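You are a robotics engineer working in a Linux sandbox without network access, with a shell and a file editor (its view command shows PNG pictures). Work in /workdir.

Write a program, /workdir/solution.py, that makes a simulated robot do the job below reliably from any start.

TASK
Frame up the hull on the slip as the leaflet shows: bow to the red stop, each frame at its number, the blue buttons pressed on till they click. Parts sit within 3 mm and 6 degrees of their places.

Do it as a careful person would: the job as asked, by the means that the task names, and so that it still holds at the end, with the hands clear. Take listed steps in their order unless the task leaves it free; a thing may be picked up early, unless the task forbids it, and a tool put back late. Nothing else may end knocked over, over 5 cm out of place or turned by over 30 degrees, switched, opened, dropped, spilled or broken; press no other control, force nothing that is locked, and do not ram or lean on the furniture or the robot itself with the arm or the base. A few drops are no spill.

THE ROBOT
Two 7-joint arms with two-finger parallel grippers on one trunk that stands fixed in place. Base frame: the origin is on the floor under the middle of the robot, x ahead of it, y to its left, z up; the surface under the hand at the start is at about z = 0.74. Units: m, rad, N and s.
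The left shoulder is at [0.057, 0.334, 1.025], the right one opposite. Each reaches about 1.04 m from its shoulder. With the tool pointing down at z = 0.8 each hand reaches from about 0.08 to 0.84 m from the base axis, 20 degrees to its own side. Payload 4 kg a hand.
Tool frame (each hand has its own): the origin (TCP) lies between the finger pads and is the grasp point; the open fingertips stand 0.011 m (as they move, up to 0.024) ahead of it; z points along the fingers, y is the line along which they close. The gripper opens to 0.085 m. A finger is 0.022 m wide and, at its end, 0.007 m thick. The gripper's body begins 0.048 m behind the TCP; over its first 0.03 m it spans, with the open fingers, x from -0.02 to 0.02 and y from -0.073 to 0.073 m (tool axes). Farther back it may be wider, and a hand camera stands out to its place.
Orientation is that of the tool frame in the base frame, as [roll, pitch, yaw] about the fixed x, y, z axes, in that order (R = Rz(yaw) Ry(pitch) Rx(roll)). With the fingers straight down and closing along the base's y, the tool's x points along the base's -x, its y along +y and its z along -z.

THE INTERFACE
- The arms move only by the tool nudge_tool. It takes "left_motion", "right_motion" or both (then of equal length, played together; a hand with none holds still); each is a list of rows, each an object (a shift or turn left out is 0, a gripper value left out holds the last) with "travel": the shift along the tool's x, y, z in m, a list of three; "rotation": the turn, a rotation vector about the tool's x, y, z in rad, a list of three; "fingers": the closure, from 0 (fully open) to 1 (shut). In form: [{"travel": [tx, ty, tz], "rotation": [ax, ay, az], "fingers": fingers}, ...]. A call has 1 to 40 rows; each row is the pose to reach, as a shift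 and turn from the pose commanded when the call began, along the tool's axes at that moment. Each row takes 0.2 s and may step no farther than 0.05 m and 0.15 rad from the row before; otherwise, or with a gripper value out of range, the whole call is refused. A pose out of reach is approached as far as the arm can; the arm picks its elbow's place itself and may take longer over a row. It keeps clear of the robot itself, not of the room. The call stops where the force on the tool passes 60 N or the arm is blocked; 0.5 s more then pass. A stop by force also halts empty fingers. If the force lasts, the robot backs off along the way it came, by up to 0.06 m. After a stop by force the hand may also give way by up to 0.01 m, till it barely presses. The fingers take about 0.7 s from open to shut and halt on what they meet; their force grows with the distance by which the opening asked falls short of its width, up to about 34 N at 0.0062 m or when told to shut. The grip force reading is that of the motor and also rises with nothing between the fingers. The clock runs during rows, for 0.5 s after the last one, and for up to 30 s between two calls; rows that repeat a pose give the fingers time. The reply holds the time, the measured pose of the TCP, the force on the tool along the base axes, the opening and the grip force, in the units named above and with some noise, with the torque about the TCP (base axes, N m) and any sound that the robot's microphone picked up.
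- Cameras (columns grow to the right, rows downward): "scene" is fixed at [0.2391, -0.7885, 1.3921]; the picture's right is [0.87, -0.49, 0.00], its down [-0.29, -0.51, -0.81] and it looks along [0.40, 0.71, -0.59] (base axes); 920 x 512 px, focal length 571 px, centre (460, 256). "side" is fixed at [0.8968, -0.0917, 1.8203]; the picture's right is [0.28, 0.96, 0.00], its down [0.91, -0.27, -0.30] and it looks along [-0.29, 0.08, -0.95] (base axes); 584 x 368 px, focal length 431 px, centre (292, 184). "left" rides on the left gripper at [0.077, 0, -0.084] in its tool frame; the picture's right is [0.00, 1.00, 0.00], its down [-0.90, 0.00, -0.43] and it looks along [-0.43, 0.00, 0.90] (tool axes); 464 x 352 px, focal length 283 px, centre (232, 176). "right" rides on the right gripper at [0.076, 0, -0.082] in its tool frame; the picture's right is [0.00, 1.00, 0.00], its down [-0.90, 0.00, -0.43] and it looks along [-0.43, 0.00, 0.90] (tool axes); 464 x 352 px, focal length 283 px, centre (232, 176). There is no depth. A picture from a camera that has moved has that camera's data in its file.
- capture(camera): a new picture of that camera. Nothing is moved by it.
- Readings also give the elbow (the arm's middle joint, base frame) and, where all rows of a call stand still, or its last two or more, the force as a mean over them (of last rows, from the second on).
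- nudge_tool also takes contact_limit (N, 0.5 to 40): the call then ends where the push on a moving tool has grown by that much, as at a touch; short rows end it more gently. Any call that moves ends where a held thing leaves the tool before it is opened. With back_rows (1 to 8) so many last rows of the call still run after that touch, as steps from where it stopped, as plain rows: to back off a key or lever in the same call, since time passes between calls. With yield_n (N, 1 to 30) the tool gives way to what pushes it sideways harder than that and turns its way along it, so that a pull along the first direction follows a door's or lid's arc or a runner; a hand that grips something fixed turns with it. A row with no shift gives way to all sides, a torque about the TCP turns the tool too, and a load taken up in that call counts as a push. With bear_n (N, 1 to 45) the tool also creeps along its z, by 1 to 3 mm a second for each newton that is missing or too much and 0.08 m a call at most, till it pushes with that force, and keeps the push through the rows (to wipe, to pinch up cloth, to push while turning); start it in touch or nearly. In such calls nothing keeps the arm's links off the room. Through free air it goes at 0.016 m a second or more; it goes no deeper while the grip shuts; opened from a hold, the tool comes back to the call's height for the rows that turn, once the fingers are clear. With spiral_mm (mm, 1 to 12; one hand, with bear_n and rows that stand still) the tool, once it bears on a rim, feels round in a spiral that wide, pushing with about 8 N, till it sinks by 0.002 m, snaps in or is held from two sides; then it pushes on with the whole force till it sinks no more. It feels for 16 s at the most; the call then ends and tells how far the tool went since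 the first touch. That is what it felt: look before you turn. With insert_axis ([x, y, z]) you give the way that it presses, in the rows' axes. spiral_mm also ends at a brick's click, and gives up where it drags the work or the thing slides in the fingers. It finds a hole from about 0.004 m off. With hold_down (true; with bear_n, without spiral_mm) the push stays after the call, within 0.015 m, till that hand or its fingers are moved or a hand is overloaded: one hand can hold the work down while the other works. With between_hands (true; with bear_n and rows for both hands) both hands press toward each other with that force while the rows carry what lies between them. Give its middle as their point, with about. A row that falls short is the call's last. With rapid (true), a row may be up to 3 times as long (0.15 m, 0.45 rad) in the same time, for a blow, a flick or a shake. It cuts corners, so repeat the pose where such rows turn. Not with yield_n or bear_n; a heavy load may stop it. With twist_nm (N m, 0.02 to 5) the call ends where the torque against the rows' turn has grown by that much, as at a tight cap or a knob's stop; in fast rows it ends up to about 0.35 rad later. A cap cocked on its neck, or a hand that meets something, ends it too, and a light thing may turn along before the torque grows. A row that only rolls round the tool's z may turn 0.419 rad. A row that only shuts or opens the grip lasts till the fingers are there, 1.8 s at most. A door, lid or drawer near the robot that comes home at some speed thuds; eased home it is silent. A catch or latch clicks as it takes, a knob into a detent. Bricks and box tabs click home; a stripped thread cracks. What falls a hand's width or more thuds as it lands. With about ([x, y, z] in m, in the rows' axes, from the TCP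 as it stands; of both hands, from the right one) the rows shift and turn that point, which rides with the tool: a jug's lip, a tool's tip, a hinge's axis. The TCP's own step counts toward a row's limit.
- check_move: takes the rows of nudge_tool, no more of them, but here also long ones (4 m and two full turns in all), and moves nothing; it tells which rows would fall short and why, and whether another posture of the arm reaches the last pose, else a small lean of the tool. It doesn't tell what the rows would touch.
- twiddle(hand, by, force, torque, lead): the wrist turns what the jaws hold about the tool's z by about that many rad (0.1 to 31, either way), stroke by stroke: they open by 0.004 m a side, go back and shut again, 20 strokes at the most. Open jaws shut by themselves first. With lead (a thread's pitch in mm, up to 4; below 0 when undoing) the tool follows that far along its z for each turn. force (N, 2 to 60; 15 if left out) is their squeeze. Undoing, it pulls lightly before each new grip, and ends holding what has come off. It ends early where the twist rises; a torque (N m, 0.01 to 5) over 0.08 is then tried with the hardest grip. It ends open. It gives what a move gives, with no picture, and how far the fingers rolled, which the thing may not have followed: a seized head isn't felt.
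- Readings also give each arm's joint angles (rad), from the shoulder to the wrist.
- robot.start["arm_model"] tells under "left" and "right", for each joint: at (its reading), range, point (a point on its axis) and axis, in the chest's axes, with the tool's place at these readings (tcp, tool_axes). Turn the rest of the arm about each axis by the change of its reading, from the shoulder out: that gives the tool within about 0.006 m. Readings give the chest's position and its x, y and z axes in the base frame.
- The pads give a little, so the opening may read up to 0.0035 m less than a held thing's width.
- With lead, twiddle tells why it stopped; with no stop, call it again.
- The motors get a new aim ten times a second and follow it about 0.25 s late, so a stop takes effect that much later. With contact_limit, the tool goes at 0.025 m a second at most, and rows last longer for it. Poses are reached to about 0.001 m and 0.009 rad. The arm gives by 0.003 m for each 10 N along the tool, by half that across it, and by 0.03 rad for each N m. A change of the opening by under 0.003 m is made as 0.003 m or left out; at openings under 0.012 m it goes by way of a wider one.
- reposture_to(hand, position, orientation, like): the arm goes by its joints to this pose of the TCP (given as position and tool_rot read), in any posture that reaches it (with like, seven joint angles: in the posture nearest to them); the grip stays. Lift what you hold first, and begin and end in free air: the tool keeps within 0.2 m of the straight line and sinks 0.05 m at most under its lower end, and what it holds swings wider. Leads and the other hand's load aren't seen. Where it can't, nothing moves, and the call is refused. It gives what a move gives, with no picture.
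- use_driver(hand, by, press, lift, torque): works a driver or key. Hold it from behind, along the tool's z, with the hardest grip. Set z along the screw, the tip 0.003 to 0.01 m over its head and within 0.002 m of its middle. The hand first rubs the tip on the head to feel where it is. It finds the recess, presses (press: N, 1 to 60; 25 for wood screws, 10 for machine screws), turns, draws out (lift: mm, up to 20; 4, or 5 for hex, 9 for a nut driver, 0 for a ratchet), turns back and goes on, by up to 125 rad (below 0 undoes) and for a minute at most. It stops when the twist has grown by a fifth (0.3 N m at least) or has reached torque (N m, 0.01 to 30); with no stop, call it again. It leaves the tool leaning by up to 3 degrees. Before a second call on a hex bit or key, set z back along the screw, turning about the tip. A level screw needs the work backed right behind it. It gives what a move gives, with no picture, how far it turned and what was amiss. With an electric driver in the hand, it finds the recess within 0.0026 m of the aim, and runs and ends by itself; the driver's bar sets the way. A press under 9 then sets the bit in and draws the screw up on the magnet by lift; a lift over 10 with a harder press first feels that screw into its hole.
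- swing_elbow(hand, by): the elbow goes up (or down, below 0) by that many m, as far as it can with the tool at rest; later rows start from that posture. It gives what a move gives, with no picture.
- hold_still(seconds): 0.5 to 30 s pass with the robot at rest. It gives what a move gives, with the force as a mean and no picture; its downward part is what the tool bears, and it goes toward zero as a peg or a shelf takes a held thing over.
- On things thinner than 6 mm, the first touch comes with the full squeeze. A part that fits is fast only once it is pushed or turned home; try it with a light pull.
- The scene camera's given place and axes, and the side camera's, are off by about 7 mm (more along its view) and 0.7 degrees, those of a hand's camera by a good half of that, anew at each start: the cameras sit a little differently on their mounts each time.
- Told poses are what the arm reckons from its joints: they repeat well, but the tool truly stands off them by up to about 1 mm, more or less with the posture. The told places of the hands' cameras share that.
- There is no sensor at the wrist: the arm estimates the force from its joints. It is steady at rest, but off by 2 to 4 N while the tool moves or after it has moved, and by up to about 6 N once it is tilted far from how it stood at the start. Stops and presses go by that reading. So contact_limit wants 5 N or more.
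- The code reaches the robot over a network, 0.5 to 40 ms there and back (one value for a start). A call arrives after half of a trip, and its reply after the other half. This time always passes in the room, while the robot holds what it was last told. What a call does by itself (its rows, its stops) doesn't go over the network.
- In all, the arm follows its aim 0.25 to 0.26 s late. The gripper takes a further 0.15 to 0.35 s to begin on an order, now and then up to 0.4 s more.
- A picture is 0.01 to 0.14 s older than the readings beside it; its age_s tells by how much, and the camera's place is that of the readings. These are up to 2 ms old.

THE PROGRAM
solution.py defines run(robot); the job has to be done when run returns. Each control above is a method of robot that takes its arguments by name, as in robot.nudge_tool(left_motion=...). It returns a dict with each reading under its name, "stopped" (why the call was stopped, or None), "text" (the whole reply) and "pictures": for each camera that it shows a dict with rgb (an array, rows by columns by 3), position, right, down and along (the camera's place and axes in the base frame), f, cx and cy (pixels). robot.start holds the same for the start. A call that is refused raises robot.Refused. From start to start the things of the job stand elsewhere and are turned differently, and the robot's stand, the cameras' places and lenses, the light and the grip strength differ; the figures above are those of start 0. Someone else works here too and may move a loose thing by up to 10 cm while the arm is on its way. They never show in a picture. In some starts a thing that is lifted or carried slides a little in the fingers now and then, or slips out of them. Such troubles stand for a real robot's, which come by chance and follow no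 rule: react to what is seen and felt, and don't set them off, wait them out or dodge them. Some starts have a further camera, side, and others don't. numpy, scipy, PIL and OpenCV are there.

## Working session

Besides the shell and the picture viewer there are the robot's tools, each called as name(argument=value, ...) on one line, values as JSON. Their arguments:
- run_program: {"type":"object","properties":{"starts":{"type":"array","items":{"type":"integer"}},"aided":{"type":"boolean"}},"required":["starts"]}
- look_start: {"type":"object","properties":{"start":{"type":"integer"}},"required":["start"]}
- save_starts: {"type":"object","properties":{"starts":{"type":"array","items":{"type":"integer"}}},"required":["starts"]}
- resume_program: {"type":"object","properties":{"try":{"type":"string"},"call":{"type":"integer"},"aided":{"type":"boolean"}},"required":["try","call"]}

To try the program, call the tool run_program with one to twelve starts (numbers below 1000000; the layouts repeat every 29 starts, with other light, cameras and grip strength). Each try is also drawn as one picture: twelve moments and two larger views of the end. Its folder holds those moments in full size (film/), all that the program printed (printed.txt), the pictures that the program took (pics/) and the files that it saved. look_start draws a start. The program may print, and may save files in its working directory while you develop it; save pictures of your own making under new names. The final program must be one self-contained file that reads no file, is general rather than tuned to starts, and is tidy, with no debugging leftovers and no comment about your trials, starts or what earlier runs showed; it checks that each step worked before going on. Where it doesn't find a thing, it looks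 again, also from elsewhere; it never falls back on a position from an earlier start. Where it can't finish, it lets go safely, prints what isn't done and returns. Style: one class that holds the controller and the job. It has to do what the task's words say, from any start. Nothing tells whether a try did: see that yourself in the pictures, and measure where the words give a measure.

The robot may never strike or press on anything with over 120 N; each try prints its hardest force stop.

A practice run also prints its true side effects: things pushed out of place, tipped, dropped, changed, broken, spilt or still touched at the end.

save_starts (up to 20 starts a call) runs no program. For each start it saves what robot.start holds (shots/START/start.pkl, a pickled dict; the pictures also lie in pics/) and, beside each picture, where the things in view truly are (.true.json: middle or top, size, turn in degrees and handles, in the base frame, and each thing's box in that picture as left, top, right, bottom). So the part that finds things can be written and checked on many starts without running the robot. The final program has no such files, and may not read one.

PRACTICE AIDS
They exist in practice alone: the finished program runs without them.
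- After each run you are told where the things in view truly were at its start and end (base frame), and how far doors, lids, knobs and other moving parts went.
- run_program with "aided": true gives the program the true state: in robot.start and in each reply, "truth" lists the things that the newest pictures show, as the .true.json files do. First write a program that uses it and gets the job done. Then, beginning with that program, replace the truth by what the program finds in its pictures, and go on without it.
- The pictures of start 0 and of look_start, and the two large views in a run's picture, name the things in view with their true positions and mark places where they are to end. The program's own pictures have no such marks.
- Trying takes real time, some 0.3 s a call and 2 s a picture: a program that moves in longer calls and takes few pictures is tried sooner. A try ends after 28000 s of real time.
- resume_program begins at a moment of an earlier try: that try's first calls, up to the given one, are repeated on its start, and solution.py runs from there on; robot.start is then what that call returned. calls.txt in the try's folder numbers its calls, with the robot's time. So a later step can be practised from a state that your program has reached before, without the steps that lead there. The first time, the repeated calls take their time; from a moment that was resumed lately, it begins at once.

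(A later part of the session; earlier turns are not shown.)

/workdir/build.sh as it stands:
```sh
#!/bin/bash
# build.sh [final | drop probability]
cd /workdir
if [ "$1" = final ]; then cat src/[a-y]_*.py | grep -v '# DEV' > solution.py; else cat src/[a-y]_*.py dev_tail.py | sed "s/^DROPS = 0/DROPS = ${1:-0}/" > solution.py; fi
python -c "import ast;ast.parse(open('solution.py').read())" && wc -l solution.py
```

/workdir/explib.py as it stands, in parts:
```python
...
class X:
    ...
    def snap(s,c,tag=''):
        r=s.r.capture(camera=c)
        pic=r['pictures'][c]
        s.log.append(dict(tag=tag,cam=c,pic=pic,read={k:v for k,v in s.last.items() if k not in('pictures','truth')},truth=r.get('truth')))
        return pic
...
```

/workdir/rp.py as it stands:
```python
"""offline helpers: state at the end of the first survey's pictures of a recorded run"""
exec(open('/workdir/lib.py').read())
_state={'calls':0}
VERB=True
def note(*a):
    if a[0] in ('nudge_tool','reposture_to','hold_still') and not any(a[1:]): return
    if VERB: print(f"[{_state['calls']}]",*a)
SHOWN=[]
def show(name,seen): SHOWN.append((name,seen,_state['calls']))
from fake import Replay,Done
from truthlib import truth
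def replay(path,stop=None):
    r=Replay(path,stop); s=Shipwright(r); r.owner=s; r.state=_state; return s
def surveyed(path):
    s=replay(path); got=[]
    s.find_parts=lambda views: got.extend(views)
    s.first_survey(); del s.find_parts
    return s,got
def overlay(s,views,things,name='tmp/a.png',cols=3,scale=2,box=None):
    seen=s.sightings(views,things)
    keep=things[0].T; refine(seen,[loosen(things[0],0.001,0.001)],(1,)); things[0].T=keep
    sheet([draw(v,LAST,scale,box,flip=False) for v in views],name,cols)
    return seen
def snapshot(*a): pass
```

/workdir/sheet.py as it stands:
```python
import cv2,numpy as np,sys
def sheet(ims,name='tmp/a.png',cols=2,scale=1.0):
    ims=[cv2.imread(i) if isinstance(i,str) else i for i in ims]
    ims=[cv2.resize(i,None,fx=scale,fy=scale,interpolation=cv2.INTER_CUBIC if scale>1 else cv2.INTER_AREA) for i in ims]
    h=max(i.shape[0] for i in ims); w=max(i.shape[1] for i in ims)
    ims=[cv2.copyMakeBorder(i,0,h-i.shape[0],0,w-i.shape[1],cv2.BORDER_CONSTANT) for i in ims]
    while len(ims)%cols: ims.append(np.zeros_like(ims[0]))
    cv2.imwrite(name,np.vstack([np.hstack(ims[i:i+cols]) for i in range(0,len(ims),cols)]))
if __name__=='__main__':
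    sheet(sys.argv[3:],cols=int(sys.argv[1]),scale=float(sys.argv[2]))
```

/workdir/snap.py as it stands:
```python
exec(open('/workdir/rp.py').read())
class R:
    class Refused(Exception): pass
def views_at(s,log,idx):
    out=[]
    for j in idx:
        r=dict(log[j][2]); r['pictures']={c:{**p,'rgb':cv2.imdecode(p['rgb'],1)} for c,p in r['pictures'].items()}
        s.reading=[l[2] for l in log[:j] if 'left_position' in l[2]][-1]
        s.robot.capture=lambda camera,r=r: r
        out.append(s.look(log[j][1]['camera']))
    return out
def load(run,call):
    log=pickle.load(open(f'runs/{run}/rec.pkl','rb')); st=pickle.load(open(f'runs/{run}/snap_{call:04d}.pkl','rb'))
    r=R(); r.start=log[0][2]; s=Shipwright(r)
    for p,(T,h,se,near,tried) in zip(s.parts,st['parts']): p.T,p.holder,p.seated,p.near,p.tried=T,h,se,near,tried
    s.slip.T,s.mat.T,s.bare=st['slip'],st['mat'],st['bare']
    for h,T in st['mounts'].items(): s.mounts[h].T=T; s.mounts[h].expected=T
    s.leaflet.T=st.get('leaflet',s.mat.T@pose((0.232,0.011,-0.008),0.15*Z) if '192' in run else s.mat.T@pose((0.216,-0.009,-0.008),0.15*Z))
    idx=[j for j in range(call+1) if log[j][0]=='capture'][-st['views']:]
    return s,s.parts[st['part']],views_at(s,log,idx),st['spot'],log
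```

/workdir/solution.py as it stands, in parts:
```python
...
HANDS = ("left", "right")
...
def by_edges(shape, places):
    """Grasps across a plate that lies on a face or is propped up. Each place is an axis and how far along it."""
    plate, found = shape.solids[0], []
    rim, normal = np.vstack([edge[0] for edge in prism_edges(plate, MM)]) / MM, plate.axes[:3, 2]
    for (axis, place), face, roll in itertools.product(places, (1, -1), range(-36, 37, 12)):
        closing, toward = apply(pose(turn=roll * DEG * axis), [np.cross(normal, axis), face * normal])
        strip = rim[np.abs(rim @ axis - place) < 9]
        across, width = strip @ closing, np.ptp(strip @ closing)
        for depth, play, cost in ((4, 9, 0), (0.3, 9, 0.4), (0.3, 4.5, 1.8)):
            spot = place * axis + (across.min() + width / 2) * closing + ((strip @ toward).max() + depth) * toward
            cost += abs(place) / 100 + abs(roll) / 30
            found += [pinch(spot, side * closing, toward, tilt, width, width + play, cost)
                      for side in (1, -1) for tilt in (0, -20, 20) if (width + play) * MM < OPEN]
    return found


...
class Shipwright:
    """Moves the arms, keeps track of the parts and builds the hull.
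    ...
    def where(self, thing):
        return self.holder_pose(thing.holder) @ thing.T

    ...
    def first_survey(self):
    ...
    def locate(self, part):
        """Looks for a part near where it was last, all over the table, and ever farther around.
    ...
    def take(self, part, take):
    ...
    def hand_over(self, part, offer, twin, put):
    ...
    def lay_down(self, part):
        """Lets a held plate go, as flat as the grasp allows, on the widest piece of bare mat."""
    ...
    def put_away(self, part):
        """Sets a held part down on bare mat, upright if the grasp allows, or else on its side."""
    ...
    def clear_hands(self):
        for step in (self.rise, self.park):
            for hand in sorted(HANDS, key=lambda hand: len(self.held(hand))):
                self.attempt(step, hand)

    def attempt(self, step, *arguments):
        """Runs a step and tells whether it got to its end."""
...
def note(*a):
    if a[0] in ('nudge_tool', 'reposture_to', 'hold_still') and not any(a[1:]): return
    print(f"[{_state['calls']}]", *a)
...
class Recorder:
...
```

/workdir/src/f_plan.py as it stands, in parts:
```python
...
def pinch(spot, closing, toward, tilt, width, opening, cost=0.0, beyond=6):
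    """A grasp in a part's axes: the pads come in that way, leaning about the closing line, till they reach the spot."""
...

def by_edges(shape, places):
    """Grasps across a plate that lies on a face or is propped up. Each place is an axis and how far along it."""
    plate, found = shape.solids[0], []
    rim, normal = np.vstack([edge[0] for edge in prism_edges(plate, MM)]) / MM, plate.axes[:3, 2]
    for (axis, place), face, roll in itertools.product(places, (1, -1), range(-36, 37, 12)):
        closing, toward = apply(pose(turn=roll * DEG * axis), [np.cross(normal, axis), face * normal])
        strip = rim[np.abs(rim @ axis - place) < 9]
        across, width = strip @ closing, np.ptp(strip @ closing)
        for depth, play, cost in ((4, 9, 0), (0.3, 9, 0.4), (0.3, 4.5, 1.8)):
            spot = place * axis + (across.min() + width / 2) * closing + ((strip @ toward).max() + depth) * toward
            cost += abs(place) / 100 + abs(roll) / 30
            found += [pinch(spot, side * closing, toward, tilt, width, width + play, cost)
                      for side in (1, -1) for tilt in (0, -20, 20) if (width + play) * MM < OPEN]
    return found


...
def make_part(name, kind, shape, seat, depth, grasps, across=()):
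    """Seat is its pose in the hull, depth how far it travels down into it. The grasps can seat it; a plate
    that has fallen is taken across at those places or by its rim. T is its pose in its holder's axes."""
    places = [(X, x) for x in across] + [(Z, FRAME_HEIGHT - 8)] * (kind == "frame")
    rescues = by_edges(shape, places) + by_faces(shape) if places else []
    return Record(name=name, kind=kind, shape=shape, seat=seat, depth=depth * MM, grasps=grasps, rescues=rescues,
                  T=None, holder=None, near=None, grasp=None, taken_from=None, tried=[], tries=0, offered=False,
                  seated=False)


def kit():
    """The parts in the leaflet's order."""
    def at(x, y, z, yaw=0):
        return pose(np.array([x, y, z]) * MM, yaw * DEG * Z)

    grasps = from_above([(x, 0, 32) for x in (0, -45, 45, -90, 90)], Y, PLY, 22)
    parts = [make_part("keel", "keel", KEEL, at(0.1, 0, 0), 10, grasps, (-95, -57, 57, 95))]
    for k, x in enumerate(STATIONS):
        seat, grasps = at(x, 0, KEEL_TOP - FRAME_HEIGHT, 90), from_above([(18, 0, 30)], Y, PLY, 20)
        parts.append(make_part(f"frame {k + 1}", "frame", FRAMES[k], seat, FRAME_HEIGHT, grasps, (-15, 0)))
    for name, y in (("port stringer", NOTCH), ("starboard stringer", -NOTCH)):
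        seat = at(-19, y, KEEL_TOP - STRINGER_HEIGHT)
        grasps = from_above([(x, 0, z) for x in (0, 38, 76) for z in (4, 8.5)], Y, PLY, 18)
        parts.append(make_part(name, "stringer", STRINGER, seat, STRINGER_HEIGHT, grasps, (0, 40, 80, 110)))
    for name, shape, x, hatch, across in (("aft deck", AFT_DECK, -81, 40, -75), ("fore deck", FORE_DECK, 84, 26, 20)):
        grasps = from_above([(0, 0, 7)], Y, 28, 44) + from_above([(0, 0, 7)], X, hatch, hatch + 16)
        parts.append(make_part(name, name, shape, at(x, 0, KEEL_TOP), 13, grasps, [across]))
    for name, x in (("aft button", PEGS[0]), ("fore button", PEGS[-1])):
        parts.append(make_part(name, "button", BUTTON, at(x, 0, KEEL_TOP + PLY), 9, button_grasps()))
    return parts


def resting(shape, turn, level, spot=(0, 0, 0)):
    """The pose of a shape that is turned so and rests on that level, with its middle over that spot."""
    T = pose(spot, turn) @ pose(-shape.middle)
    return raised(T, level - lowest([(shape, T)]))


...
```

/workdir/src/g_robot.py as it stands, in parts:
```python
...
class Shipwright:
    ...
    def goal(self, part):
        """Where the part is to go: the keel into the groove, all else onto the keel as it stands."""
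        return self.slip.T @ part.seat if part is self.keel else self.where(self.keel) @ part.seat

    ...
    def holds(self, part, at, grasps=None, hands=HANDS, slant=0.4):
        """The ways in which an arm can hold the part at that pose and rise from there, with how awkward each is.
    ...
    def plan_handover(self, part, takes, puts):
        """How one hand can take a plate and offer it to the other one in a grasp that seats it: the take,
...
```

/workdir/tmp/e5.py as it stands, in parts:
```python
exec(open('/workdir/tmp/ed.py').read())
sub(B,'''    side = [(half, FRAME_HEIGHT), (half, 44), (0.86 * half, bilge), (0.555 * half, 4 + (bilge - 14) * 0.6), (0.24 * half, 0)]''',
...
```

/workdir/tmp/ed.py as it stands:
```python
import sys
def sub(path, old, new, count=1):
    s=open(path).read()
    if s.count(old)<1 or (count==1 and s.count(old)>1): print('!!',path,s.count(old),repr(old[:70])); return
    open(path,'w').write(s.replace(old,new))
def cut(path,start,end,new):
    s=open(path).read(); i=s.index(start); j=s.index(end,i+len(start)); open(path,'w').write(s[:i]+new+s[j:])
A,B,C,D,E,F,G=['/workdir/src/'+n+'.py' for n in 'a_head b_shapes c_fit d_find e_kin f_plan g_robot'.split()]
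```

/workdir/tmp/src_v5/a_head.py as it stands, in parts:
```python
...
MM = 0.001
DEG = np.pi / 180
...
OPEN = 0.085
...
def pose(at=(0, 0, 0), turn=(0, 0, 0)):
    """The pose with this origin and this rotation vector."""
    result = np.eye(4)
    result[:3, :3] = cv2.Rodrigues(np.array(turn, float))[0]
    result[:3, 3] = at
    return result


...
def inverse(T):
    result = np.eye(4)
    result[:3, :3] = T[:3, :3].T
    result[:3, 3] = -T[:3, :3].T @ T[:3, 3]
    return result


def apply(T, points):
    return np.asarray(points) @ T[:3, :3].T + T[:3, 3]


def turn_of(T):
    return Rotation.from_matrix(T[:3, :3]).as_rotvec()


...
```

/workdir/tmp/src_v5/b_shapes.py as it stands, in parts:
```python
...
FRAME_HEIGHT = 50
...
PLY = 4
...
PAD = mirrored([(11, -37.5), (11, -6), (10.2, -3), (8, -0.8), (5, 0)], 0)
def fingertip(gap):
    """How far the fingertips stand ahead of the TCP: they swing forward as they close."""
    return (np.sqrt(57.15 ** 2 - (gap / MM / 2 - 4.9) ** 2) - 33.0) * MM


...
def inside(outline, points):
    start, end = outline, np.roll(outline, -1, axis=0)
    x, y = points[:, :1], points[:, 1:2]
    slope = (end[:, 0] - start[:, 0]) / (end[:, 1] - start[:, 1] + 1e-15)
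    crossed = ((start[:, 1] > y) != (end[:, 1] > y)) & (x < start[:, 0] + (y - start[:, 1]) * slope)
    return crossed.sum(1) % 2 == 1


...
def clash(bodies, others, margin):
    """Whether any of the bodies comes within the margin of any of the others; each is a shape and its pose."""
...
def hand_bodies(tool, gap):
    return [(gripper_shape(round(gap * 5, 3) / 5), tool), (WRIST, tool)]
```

```bash
cd /workdir && python - <<'EOF'
exec(open('/workdir/tmp/ed.py').read())
sub(F,'''def by_edges(shape, places):
''','''def has_purchase(grasp, rim):
    """Whether both pads come to lie well on the rim (mm), and not merely with their edges."""
    x, y, z = apply(inverse(grasp.T), rim * MM).T / MM
    covered = y[inside(PAD * (0.85, 1) + (0, fingertip(grasp.width) / MM - 2.2), np.c_[x, z])]
    return len(covered) > 0 and np.ptp(covered) > grasp.width / MM - 0.3


def by_edges(shape, places):
''')
sub(F,'''            found += [pinch(spot, side * closing, toward, tilt, width, width + play, cost)
                      for side in (1, -1) for tilt in (0, -20, 20) if (width + play) * MM < OPEN]
''','''            grasps = [pinch(spot, side * closing, toward, tilt, width, width + play, cost)
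                      for side in (1, -1) for tilt in (0, -20, 20)]
            found += [grasp for grasp in grasps if grasp.opening < OPEN and has_purchase(grasp, strip)]
''')
sub(F,'''[(Z, FRAME_HEIGHT - 8)]''','''[(Z, FRAME_HEIGHT - 2)]''')
sub(F,'''grasps, (-15, 0)))''','''grasps, (-13, 0)))''')
EOF
cat > t37.py <<'EOF'
exec(open('/workdir/snap.py').read())
VERB=False
t=time.time(); parts=kit(); print('kit %.1fs'%(time.time()-t),[(p.name[-7:],sum(g.width>PLY*MM for g in p.rescues)) for p in parts])
s,part,views,spot,log=load('024_start703',182)
for p in s.parts[1:9]: p.T=None
s.bare[:]=1
rng=np.random.default_rng(0)
for k in map(int,sys.argv[1:]):
    part=s.parts[k]; res=[]
    for n in range(8):
        part.T=resting(part.shape,turn_of(pose(turn=rng.uniform(0,6.28)*Z)@pose(turn=90*DEG*X)),s.level,np.array([rng.uniform(0.45,0.62),rng.uniform(0.36,0.48),0])); part.holder=None; part.tried=[]
        takes=s.takes(part,part.rescues); puts=s.holds(part,s.goal(part))
        h=s.plan_handover(part,takes,puts)
        res.append('none(%d)'%len(takes) if not h else '%.0f/%.0f/%.0f'%(h[0].grasp.width/MM,h[0].grasp.T[0,3]/MM,np.degrees(np.arccos(min(1,abs(h[0].grasp.T[1,2]))))))
    print(part.name,res,flush=True); part.T=None
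EOF
export OMP_NUM_THREADS=1; python t37.py 1 2 4 6 > tmp/s1.txt 2>&1 & python t37.py 7 8 3 5; wait; cat tmp/s1.txt
```

```text
kit 2.2s [('keel', np.int64(976)), ('frame 1', np.int64(640)), ('frame 2', np.int64(484)), ('frame 3', np.int64(484)), ('frame 4', np.int64(496)), ('frame 5', np.int64(492)), ('frame 6', np.int64(476)), ('frame 7', np.int64(568)), ('frame 8', np.int64(684)), ('tringer', np.int64(1008)), ('tringer', np.int64(1008)), ('ft deck', np.int64(104)), ('re deck', np.int64(104)), (' button', 0), (' button', 0)]
frame 7 ['50/-13/0', '50/-13/0', '50/-13/0', '50/-13/0', '50/-13/0', '50/-13/0', '50/-13/0', '50/-13/0']
frame 8 ['62/0/0', '62/0/0', '62/0/0', '62/0/0', '62/0/0', '62/0/0', '62/0/0', '62/0/0']
frame 3 ['50/-13/0', '50/-13/0', '50/-13/0', '50/-13/0', '50/-13/0', '50/-13/0', '50/-13/0', '50/-13/0']
frame 5 ['50/-13/0', '50/-13/0', '50/-13/0', '50/-13/0', '50/-13/0', '50/-13/0', '50/-13/0', '50/-13/0']
kit 2.2s [('keel', np.int64(976)), ('frame 1', np.int64(640)), ('frame 2', np.int64(484)), ('frame 3', np.int64(484)), ('frame 4', np.int64(496)), ('frame 5', np.int64(492)), ('frame 6', np.int64(476)), ('frame 7', np.int64(568)), ('frame 8', np.int64(684)), ('tringer', np.int64(1008)), ('tringer', np.int64(1008)), ('ft deck', np.int64(104)), ('re deck', np.int64(104)), (' button', 0), (' button', 0)]
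frame 1 ['50/-13/0', '50/-13/0', '50/-13/0', '50/-13/0', '50/-13/0', '50/-13/0', '50/-13/0', '50/-13/0']
frame 2 ['50/-13/0', '50/-13/0', '50/-13/0', '50/-13/0', '50/-13/0', '50/-13/0', '50/-13/0', '50/-13/0']
frame 4 ['50/-13/0', '50/-13/0', '50/-13/0', '50/-13/0', '50/-13/0', '50/-13/0', '50/-13/0', '50/-13/0']
frame 6 ['50/-13/0', '50/-13/0', '50/-13/0', '50/-13/0', '50/-13/0', '50/-13/0', '50/-13/0', '50/-13/0']
```

```bash
cd /workdir && cat > t38.py <<'EOF'
exec(open('/workdir/lib.py').read())
parts=kit()
for part in (parts[1],parts[7],parts[8]):
    for g in part.rescues:
        if g.width>0.02 and abs(g.T[1,1])<1e-6 and g.T[1,2]>0 and (g.T[2,1]>0.5 or g.T[0,1]>0.5) and 0.39<g.cost<1 and g.opening-g.width>0.008:
            tip=apply(g.T,fingertip(g.width)*Z)
            if tip[1]>0.004: continue
            ok=[]
            for put,twin in itertools.product(part.grasps,part.shape.twins):
                taker=twin@put.T; cos=g.T[:3,2]@taker[:3,2]
                if -0.7<cos<0.4 and not any(clash(hand_bodies(taker@pose(-d*Z),put.opening),hand_bodies(g.T,g.opening),4*MM) for d in (0,0.03,0.09)): ok.append(1)
            print(part.name,'w %.1f'%(g.width/MM),np.round(tip/MM,1),np.round(g.T[:3,2],2),'cost %.2f'%g.cost,'takers',len(ok))
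EOF
python t38.py
```

```text
frame 1 w 50.0 [-13.    2.3  25. ] [0. 1. 0.] cost 0.53 takers 6
frame 1 w 50.0 [-15.1   0.3  25. ] [-0.34  0.94  0.  ] cost 0.53 takers 4
frame 1 w 50.0 [ 0.   2.3 25. ] [0. 1. 0.] cost 0.40 takers 0
frame 1 w 50.0 [ 2.1  0.3 25. ] [0.34 0.94 0.  ] cost 0.40 takers 0
frame 1 w 50.0 [-2.1  0.3 25. ] [-0.34  0.94  0.  ] cost 0.40 takers 0
frame 1 w 72.0 [-0.   2.3 48. ] [-0.  1. -0.] cost 0.88 takers 20
frame 1 w 72.0 [ 0.   0.3 45.9] [ 0.    0.94 -0.34] cost 0.88 takers 0
frame 1 w 72.0 [-0.   0.3 50.1] [-0.    0.94  0.34] cost 0.88 takers 20
frame 7 w 50.0 [-13.    2.3  25. ] [0. 1. 0.] cost 0.53 takers 6
frame 7 w 50.0 [-15.1   0.3  25. ] [-0.34  0.94  0.  ] cost 0.53 takers 4
frame 7 w 50.0 [ 0.   2.3 25. ] [0. 1. 0.] cost 0.40 takers 0
frame 7 w 50.0 [ 2.1  0.3 25. ] [0.34 0.94 0.  ] cost 0.40 takers 0
frame 7 w 50.0 [-2.1  0.3 25. ] [-0.34  0.94  0.  ] cost 0.40 takers 0
frame 8 w 50.0 [-13.    2.3  25. ] [0. 1. 0.] cost 0.53 takers 6
frame 8 w 50.0 [-15.1   0.3  25. ] [-0.34  0.94  0.  ] cost 0.53 takers 4
frame 8 w 50.0 [ 0.   2.3 25. ] [0. 1. 0.] cost 0.40 takers 0
frame 8 w 50.0 [ 2.1  0.3 25. ] [0.34 0.94 0.  ] cost 0.40 takers 0
frame 8 w 50.0 [-2.1  0.3 25. ] [-0.34  0.94  0.  ] cost 0.40 takers 0
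frame 8 w 62.0 [-0.   2.3 48. ] [-0.  1. -0.] cost 0.88 takers 16
frame 8 w 62.0 [ 0.   0.3 45.9] [ 0.    0.94 -0.34] cost 0.88 takers 0
frame 8 w 62.0 [-0.   0.3 50.1] [-0.    0.94  0.34] cost 0.88 takers 16
```

```bash
cd /workdir && python - <<'EOF'
exec(open('/workdir/tmp/ed.py').read())
sub(F,'''cost += abs(place) / 100 + abs(roll) / 30
''','''cost += abs(place) / 100 + abs(roll) / 30 + 0.6 * axis[2]
''')
EOF
./build.sh 0 && cat >> solution.py <<'EOF'
def run(robot):
    r = Recorder(robot); s = Shipwright(r)
    try:
        s.first_survey()
        for k, wide in ((1, True), (8, True), (7, False), (6, False)):
            part = s.parts[k]; every = part.rescues
            for n in range(4):
                try:
                    if part.holder in HANDS: s.lay_down(part)
                    s.locate(part); part.tried = []
                    flat = abs(s.where(part)[2, 1]) > 0.9
                    takes = s.takes(part, [g for g in every if g.width > 0.01 and (g.width > 0.058) == wide and (n % 2 == 0 or abs(g.T[1, 2]) < 0.97)] if flat else [])
                    h = s.plan_handover(part, takes, s.holds(part, s.goal(part))) if flat else None
                    if h:
                        note('TEST', part.name, f'{h[0].grasp.width:.3f}', np.round(h[0].grasp.T[:3, 2], 2), np.round(h[0].grasp.T[:3, 3] * 1e3))
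                        s.take(part, h[0]); s.hand_over(part, *h[1:]); note('TEST ok')
                    else:
                        note('TEST plain', flat); s.take(part, min(takes, key=lambda t: t.cost))
                except RuntimeError as e:
                    note('TEST trouble', e); s.clear_hands()
            if part.holder in HANDS: s.put_away(part)
            s.attempt(s.locate, part)
        s.clear_hands()
    except Exception: print(_tb.format_exc())
    finally: _pickle.dump(r.log, open('rec.pkl', 'wb'))
    print(' ' * 2450 + 'END')
EOF
```

```text
2422 solution.py
```

run_program(starts=[707])

```text
start 707: the program ran to its end; ended at 1253 s after 514 calls; force stops 0; side effects: none; picture: runs/025_start707/film.png
truly, at the start (base frame, m): building slip middle [0.537, 0.015, 0.763], turned -90.0 degrees; keel middle [0.429, 0.012, 0.785], turned -90.0 degrees; hull frame middle [0.403, 0.364, 0.773], turned -90.0 degrees; hull frame middle [0.527, 0.321, 0.773], turned -90.0 degrees; hull frame middle [0.403, 0.278, 0.773], turned -90.0 degrees; hull frame middle [0.527, 0.407, 0.773], turned -90.0 degrees; hull frame middle [0.527, 0.278, 0.773], turned -90.0 degrees; hull frame middle [0.403, 0.321, 0.773], turned -90.0 degrees; hull frame middle [0.527, 0.364, 0.773], turned -90.0 degrees; hull frame middle [0.403, 0.407, 0.773], turned -90.0 degrees; stringer middle [0.353, 0.02, 0.756], turned -90.0 degrees; stringer middle [0.389, 0.02, 0.756], turned -90.0 degrees; aft deck middle [0.423, -0.303, 0.765], turned -90.0 degrees; fore deck middle [0.599, -0.328, 0.763], turned 176.0 degrees; deck button middle [0.322, -0.213, 0.755], turned -85.0 degrees; deck button middle [0.318, -0.274, 0.755], turned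 -33.0 degrees
truly, at the end (base frame, m): building slip middle [0.537, 0.015, 0.763], turned -90.0 degrees; keel middle [0.429, 0.012, 0.785], turned -90.0 degrees; hull frame middle [0.421, 0.219, 0.773], turned 90.0 degrees; hull frame middle [0.527, 0.321, 0.773], turned -90.0 degrees; hull frame middle [0.403, 0.278, 0.773], turned -90.0 degrees; hull frame middle [0.527, 0.407, 0.773], turned -90.0 degrees; hull frame middle [0.527, 0.278, 0.773], turned -90.0 degrees; hull frame middle [0.403, 0.321, 0.773], turned -90.0 degrees; hull frame middle [0.54, -0.215, 0.75], turned 76.0 degrees; hull frame middle [0.374, -0.161, 0.75], turned -154.0 degrees; stringer middle [0.353, 0.02, 0.756], turned -90.0 degrees; stringer middle [0.389, 0.02, 0.756], turned -90.0 degrees; aft deck middle [0.423, -0.303, 0.765], turned -90.0 degrees; fore deck middle [0.599, -0.328, 0.763], turned 176.0 degrees; deck button middle [0.322, -0.213, 0.755], turned -85.0 degrees; deck button middle [0.318, -0.274, 0.755], turned -33.0 degrees
ValueError: min() iterable argument is empty

                                                                                                                                                                                                                                                                                                                                                                                                                                                                                                                                                                                                                                                                                                                                                                                                                                                                                                                                                                                                                                                                                                                                                                                                                                                                                                                                                         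                                                                                                                                                                                                                                                                                                                                                                                                                                                                                                                                                                                                                                                                                                                                                                                                                                                                                                                                                                                                                                                                                                                                                                                         END
```

```bash
cd /workdir; grep -E "TEST|pinched|Trace|Error|stopped" runs/025_start707/printed.txt | cut -c1-130
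```

```text
[44] TEST plain False
[60] pinched 0.004 [1.3, 2.5, 1.2] [-0.  -0.1  0.5  5.6  2.7 -3.1]
[87] TEST frame 1 0.072 [-0.    0.94  0.34] [  0. -10.  45.]
[103] pinched 0.072 [-0.8, 1.9, 11.8] [ 1.4 -0.6 -5.5  4.1 -2.7 -3.4]
[114] pinched 0.004 [-0.6, 3.2, 0.0] [-0.2  0.1 -0.2  1.3  2.2 -1. ]
[117] TEST ok
[145] TEST frame 1 0.072 [-0.  1. -0.] [ 0. -9. 48.]
[161] pinched 0.072 [-0.5, 3.2, 10.9] [ 0.8 -1.9 -3.8  6.9 -1.7  1.9]
[172] pinched 0.004 [0.1, 2.9, -0.3] [-0.   0.2 -0.  -6.4 -0.1 -3.2]
[175] TEST ok
[202] TEST frame 1 0.072 [-0.   -0.94 -0.34] [ 0. 14. 51.]
[221] pinched 0.0715 [0.1, 1.9, 2.5] [ 0.7 -0.2 -1.1  4.5 -0.9 -3.9]
[235] pinched 0.004 [1.3, 0.5, -0.5] [-0.8  0.5  0.5 -6.8  0.8 -7. ]
[238] TEST ok
[241] nudge_tool stopped in row 6 (left hand): the force on the tool changed by as much as was asked; the commanded pose now lies 
[244] TEST plain False
[262] pinched 0.004 [0.6, 4.0, 1.6] [ 0.5 -0.9  0.5  5.5 -0.2  5.9]
[290] TEST frame 8 0.062 [-0.    0.94  0.34] [  0. -16.  44.]
[309] pinched 0.0621 [2.9, 1.5, 5.1] [ 0.3 -0.5 -1.7  0.  -9.2 -4.7]
[322] pinched 0.004 [-1.8, 2.8, 0.3] [ 0.2  0.   0.4  2.4  3.6 -5. ]
[325] TEST ok
[352] TEST frame 8 0.062 [-0.  1. -0.] [  0. -16.  48.]
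[368] pinched 0.0621 [-1.0, 1.4, 1.7] [-0.3  0.1 -0.4 -2.   1.5  3.4]
[382] pinched 0.004 [0.6, 3.5, -0.2] [-0.2  0.3 -0.2 -0.1 -3.6  1.5]
[385] TEST ok
[410] TEST frame 8 0.062 [-0.   -0.94  0.34] [ 0. 16. 44.]
[425] pinched 0.0621 [-1.1, 1.5, 5.0] [-0.3 -0.4 -1.9  6.2  1.3  4.7]
[439] pinched 0.0045 [-0.3, -0.9, 1.4] [-0.1  0.4 -0.3  7.2  3.3 -2.1]
[442] TEST ok
[468] TEST plain False
[487] pinched 0.004 [1.4, 0.1, -0.1] [ 0.1 -0.3  0.4  5.2  1.   0.9]
[492] nudge_tool stopped in row 6 (left hand): the force on the tool changed by as much as was asked; the commanded pose now lies 
[514] TEST plain True
Traceback (most recent call last):
ValueError: min() iterable argument is empty
```

```bash
cd /workdir && ls && cat build.sh && wc -l src/*.py && ls runs 2>/dev/null | tail -20
```

```text
ba.py
btn.py
build.sh
cal.py
cal8.pkl
cal8.py
data.py
dev_tail.py
explib.py
fake.py
lg.sh
lib.py
lint.py
meas.py
pics
plan_all.py
rec.py
resid.py
rp.py
rpics.py
runs
sheet.py
shots
snap.py
solution.py
src
start0
strip.py
t1.py
t10.py
t11.py
t12.py
t13.py
t14.py
t15.py
t16.py
t17.py
t18.py
t19.py
t2.py
t20.py
t21.py
t22.py
t23.py
t24.py
t25.py
t26.py
t27.py
t28.py
t29.py
t3.py
t30.py
t31.py
t32.py
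t33.py
t34.py
t35.py
t36.py
t37.py
t38.py
t4.py
t5.py
t6.py
t7.py
t8.py
t9.py
tmp
truthlib.py
#!/bin/bash
# build.sh [final | drop probability]
cd /workdir
if [ "$1" = final ]; then cat src/[a-y]_*.py | grep -v '# DEV' > solution.py; else cat src/[a-y]_*.py dev_tail.py | sed "s/^DROPS = 0/DROPS = ${1:-0}/" > solution.py; fi
python -c "import ast;ast.parse(open('solution.py').read())" && wc -l solution.py
    85 src/a_head.py
   273 src/b_shapes.py
   219 src/c_fit.py
   265 src/d_find.py
    67 src/e_kin.py
   131 src/f_plan.py
  1300 src/g_robot.py
  2340 total
022_start414
022_start445
022_start475
022_start505
022_start535
022_start565
022_start595
022_start625
022_start655
023_start699
023_start715
023_start717
023_start719
023_start721
024_start703
024_start707
024_start720
024_start722
024_start724
025_start707
```

```bash
cd /workdir && cat t30.py && cat lg.sh && cat lint.py
```

```text
exec(open('snap.py').read())
import os
VERB=False
for a in sys.argv[1:]:
    run,call=a.split(':'); s,part,views,spot,log=load(run,int(call))
    f=f'tmp/found_{run}_{call}.pkl'
    if not os.path.exists(f):
        s.bare |= green_map(views, s.level)
        found=sorted(s.find_tumbled(views,part.shape,spot),key=lambda o:-o[0]); pickle.dump((found[0][1].T,s.bare),open(f,'wb'))
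    part.T,s.bare=pickle.load(open(f,'rb')); part.holder=None; t=time.time()
    tk=s.takes(part,part.rescues); print(a,part.name,s.middle(part),'takes',len(tk),np.round(sorted(k.risk for k in tk)[:4],1),f'{time.time()-t:.0f}s'); t=time.time()
    sl=list(itertools.islice(s.slides(part),60)); p=s.plan_push(part,sl); print('   slides',len(sl),p and (p[0],p[1][:3,3],p[2]),f'{time.time()-t:.0f}s'); t=time.time()
    p=s.plan_push(part,s.shoves(part)); print('   shove',p and (p[0],p[1][:3,3],p[2]),f'{time.time()-t:.0f}s',flush=True)
#!/bin/bash
# lg.sh run : the unusual lines of a run's log
awk '/=====/{go=1} go||/Traceback|Error/' runs/$1/printed.txt | grep -vE "aimed|lowered|pinched|close look|observe|in hand|identify|tumbled|seated .* 0.[4-9][0-9] [01]\.|^ *(END)?$|\] (slip|mat|ends|pressed|leaflet|split) |changed by as much|=====.*cost [01]\.|snap$" | awk '/found/ && !/\[ ?-?[01]\.[0-9 ]+ +-?[01]\.[0-9 ]+ +-?[01]\.[0-9 ]+\]$/ && !/not found/ && !/button/ {next} {print}' | cut -c1-${2:-130}
import ast,builtins,symtable,re,sys
src=open('solution.py').read(); top=symtable.symtable(src,'s','exec')
defined={s.get_name() for s in top.get_symbols() if s.is_assigned() or s.is_imported() or s.is_namespace()}|set(dir(builtins))
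def walk(t):
    for s in t.get_symbols():
        if s.is_global() and s.is_referenced() and s.get_name() not in defined: print('undefined',t.get_name(),s.get_name())
    for c in t.get_children(): walk(c)
walk(top)
tree=ast.parse(src)
for f in ast.walk(tree):
    if isinstance(f,ast.FunctionDef):
        if len(re.findall(r'\b'+f.name+r'\b',src))<2 and f.name!='__init__': print('unused function',f.name)
        loads={n.id for n in ast.walk(f) if isinstance(n,ast.Name) and isinstance(n.ctx,ast.Load)}
        for v in {n.id for n in ast.walk(f) if isinstance(n,ast.Name) and isinstance(n.ctx,ast.Store)}|{a.arg for a in f.args.args}:
            if v not in loads and v not in('_','self'): print('unused variable',f.name,v)
for n in defined-set(dir(builtins)):
    if len(re.findall(r'\b'+n+r'\b',src))<2: print('unused global',n)
cls=[c for c in tree.body if isinstance(c,ast.ClassDef)][0]
have={f.name for f in cls.body if isinstance(f,ast.FunctionDef)}|set(re.findall(r'self\.(\w+)(?:, self\.\w+)* = ',src))
print('missing attributes',set(re.findall(r'self\.(\w+)',src))-have)
```

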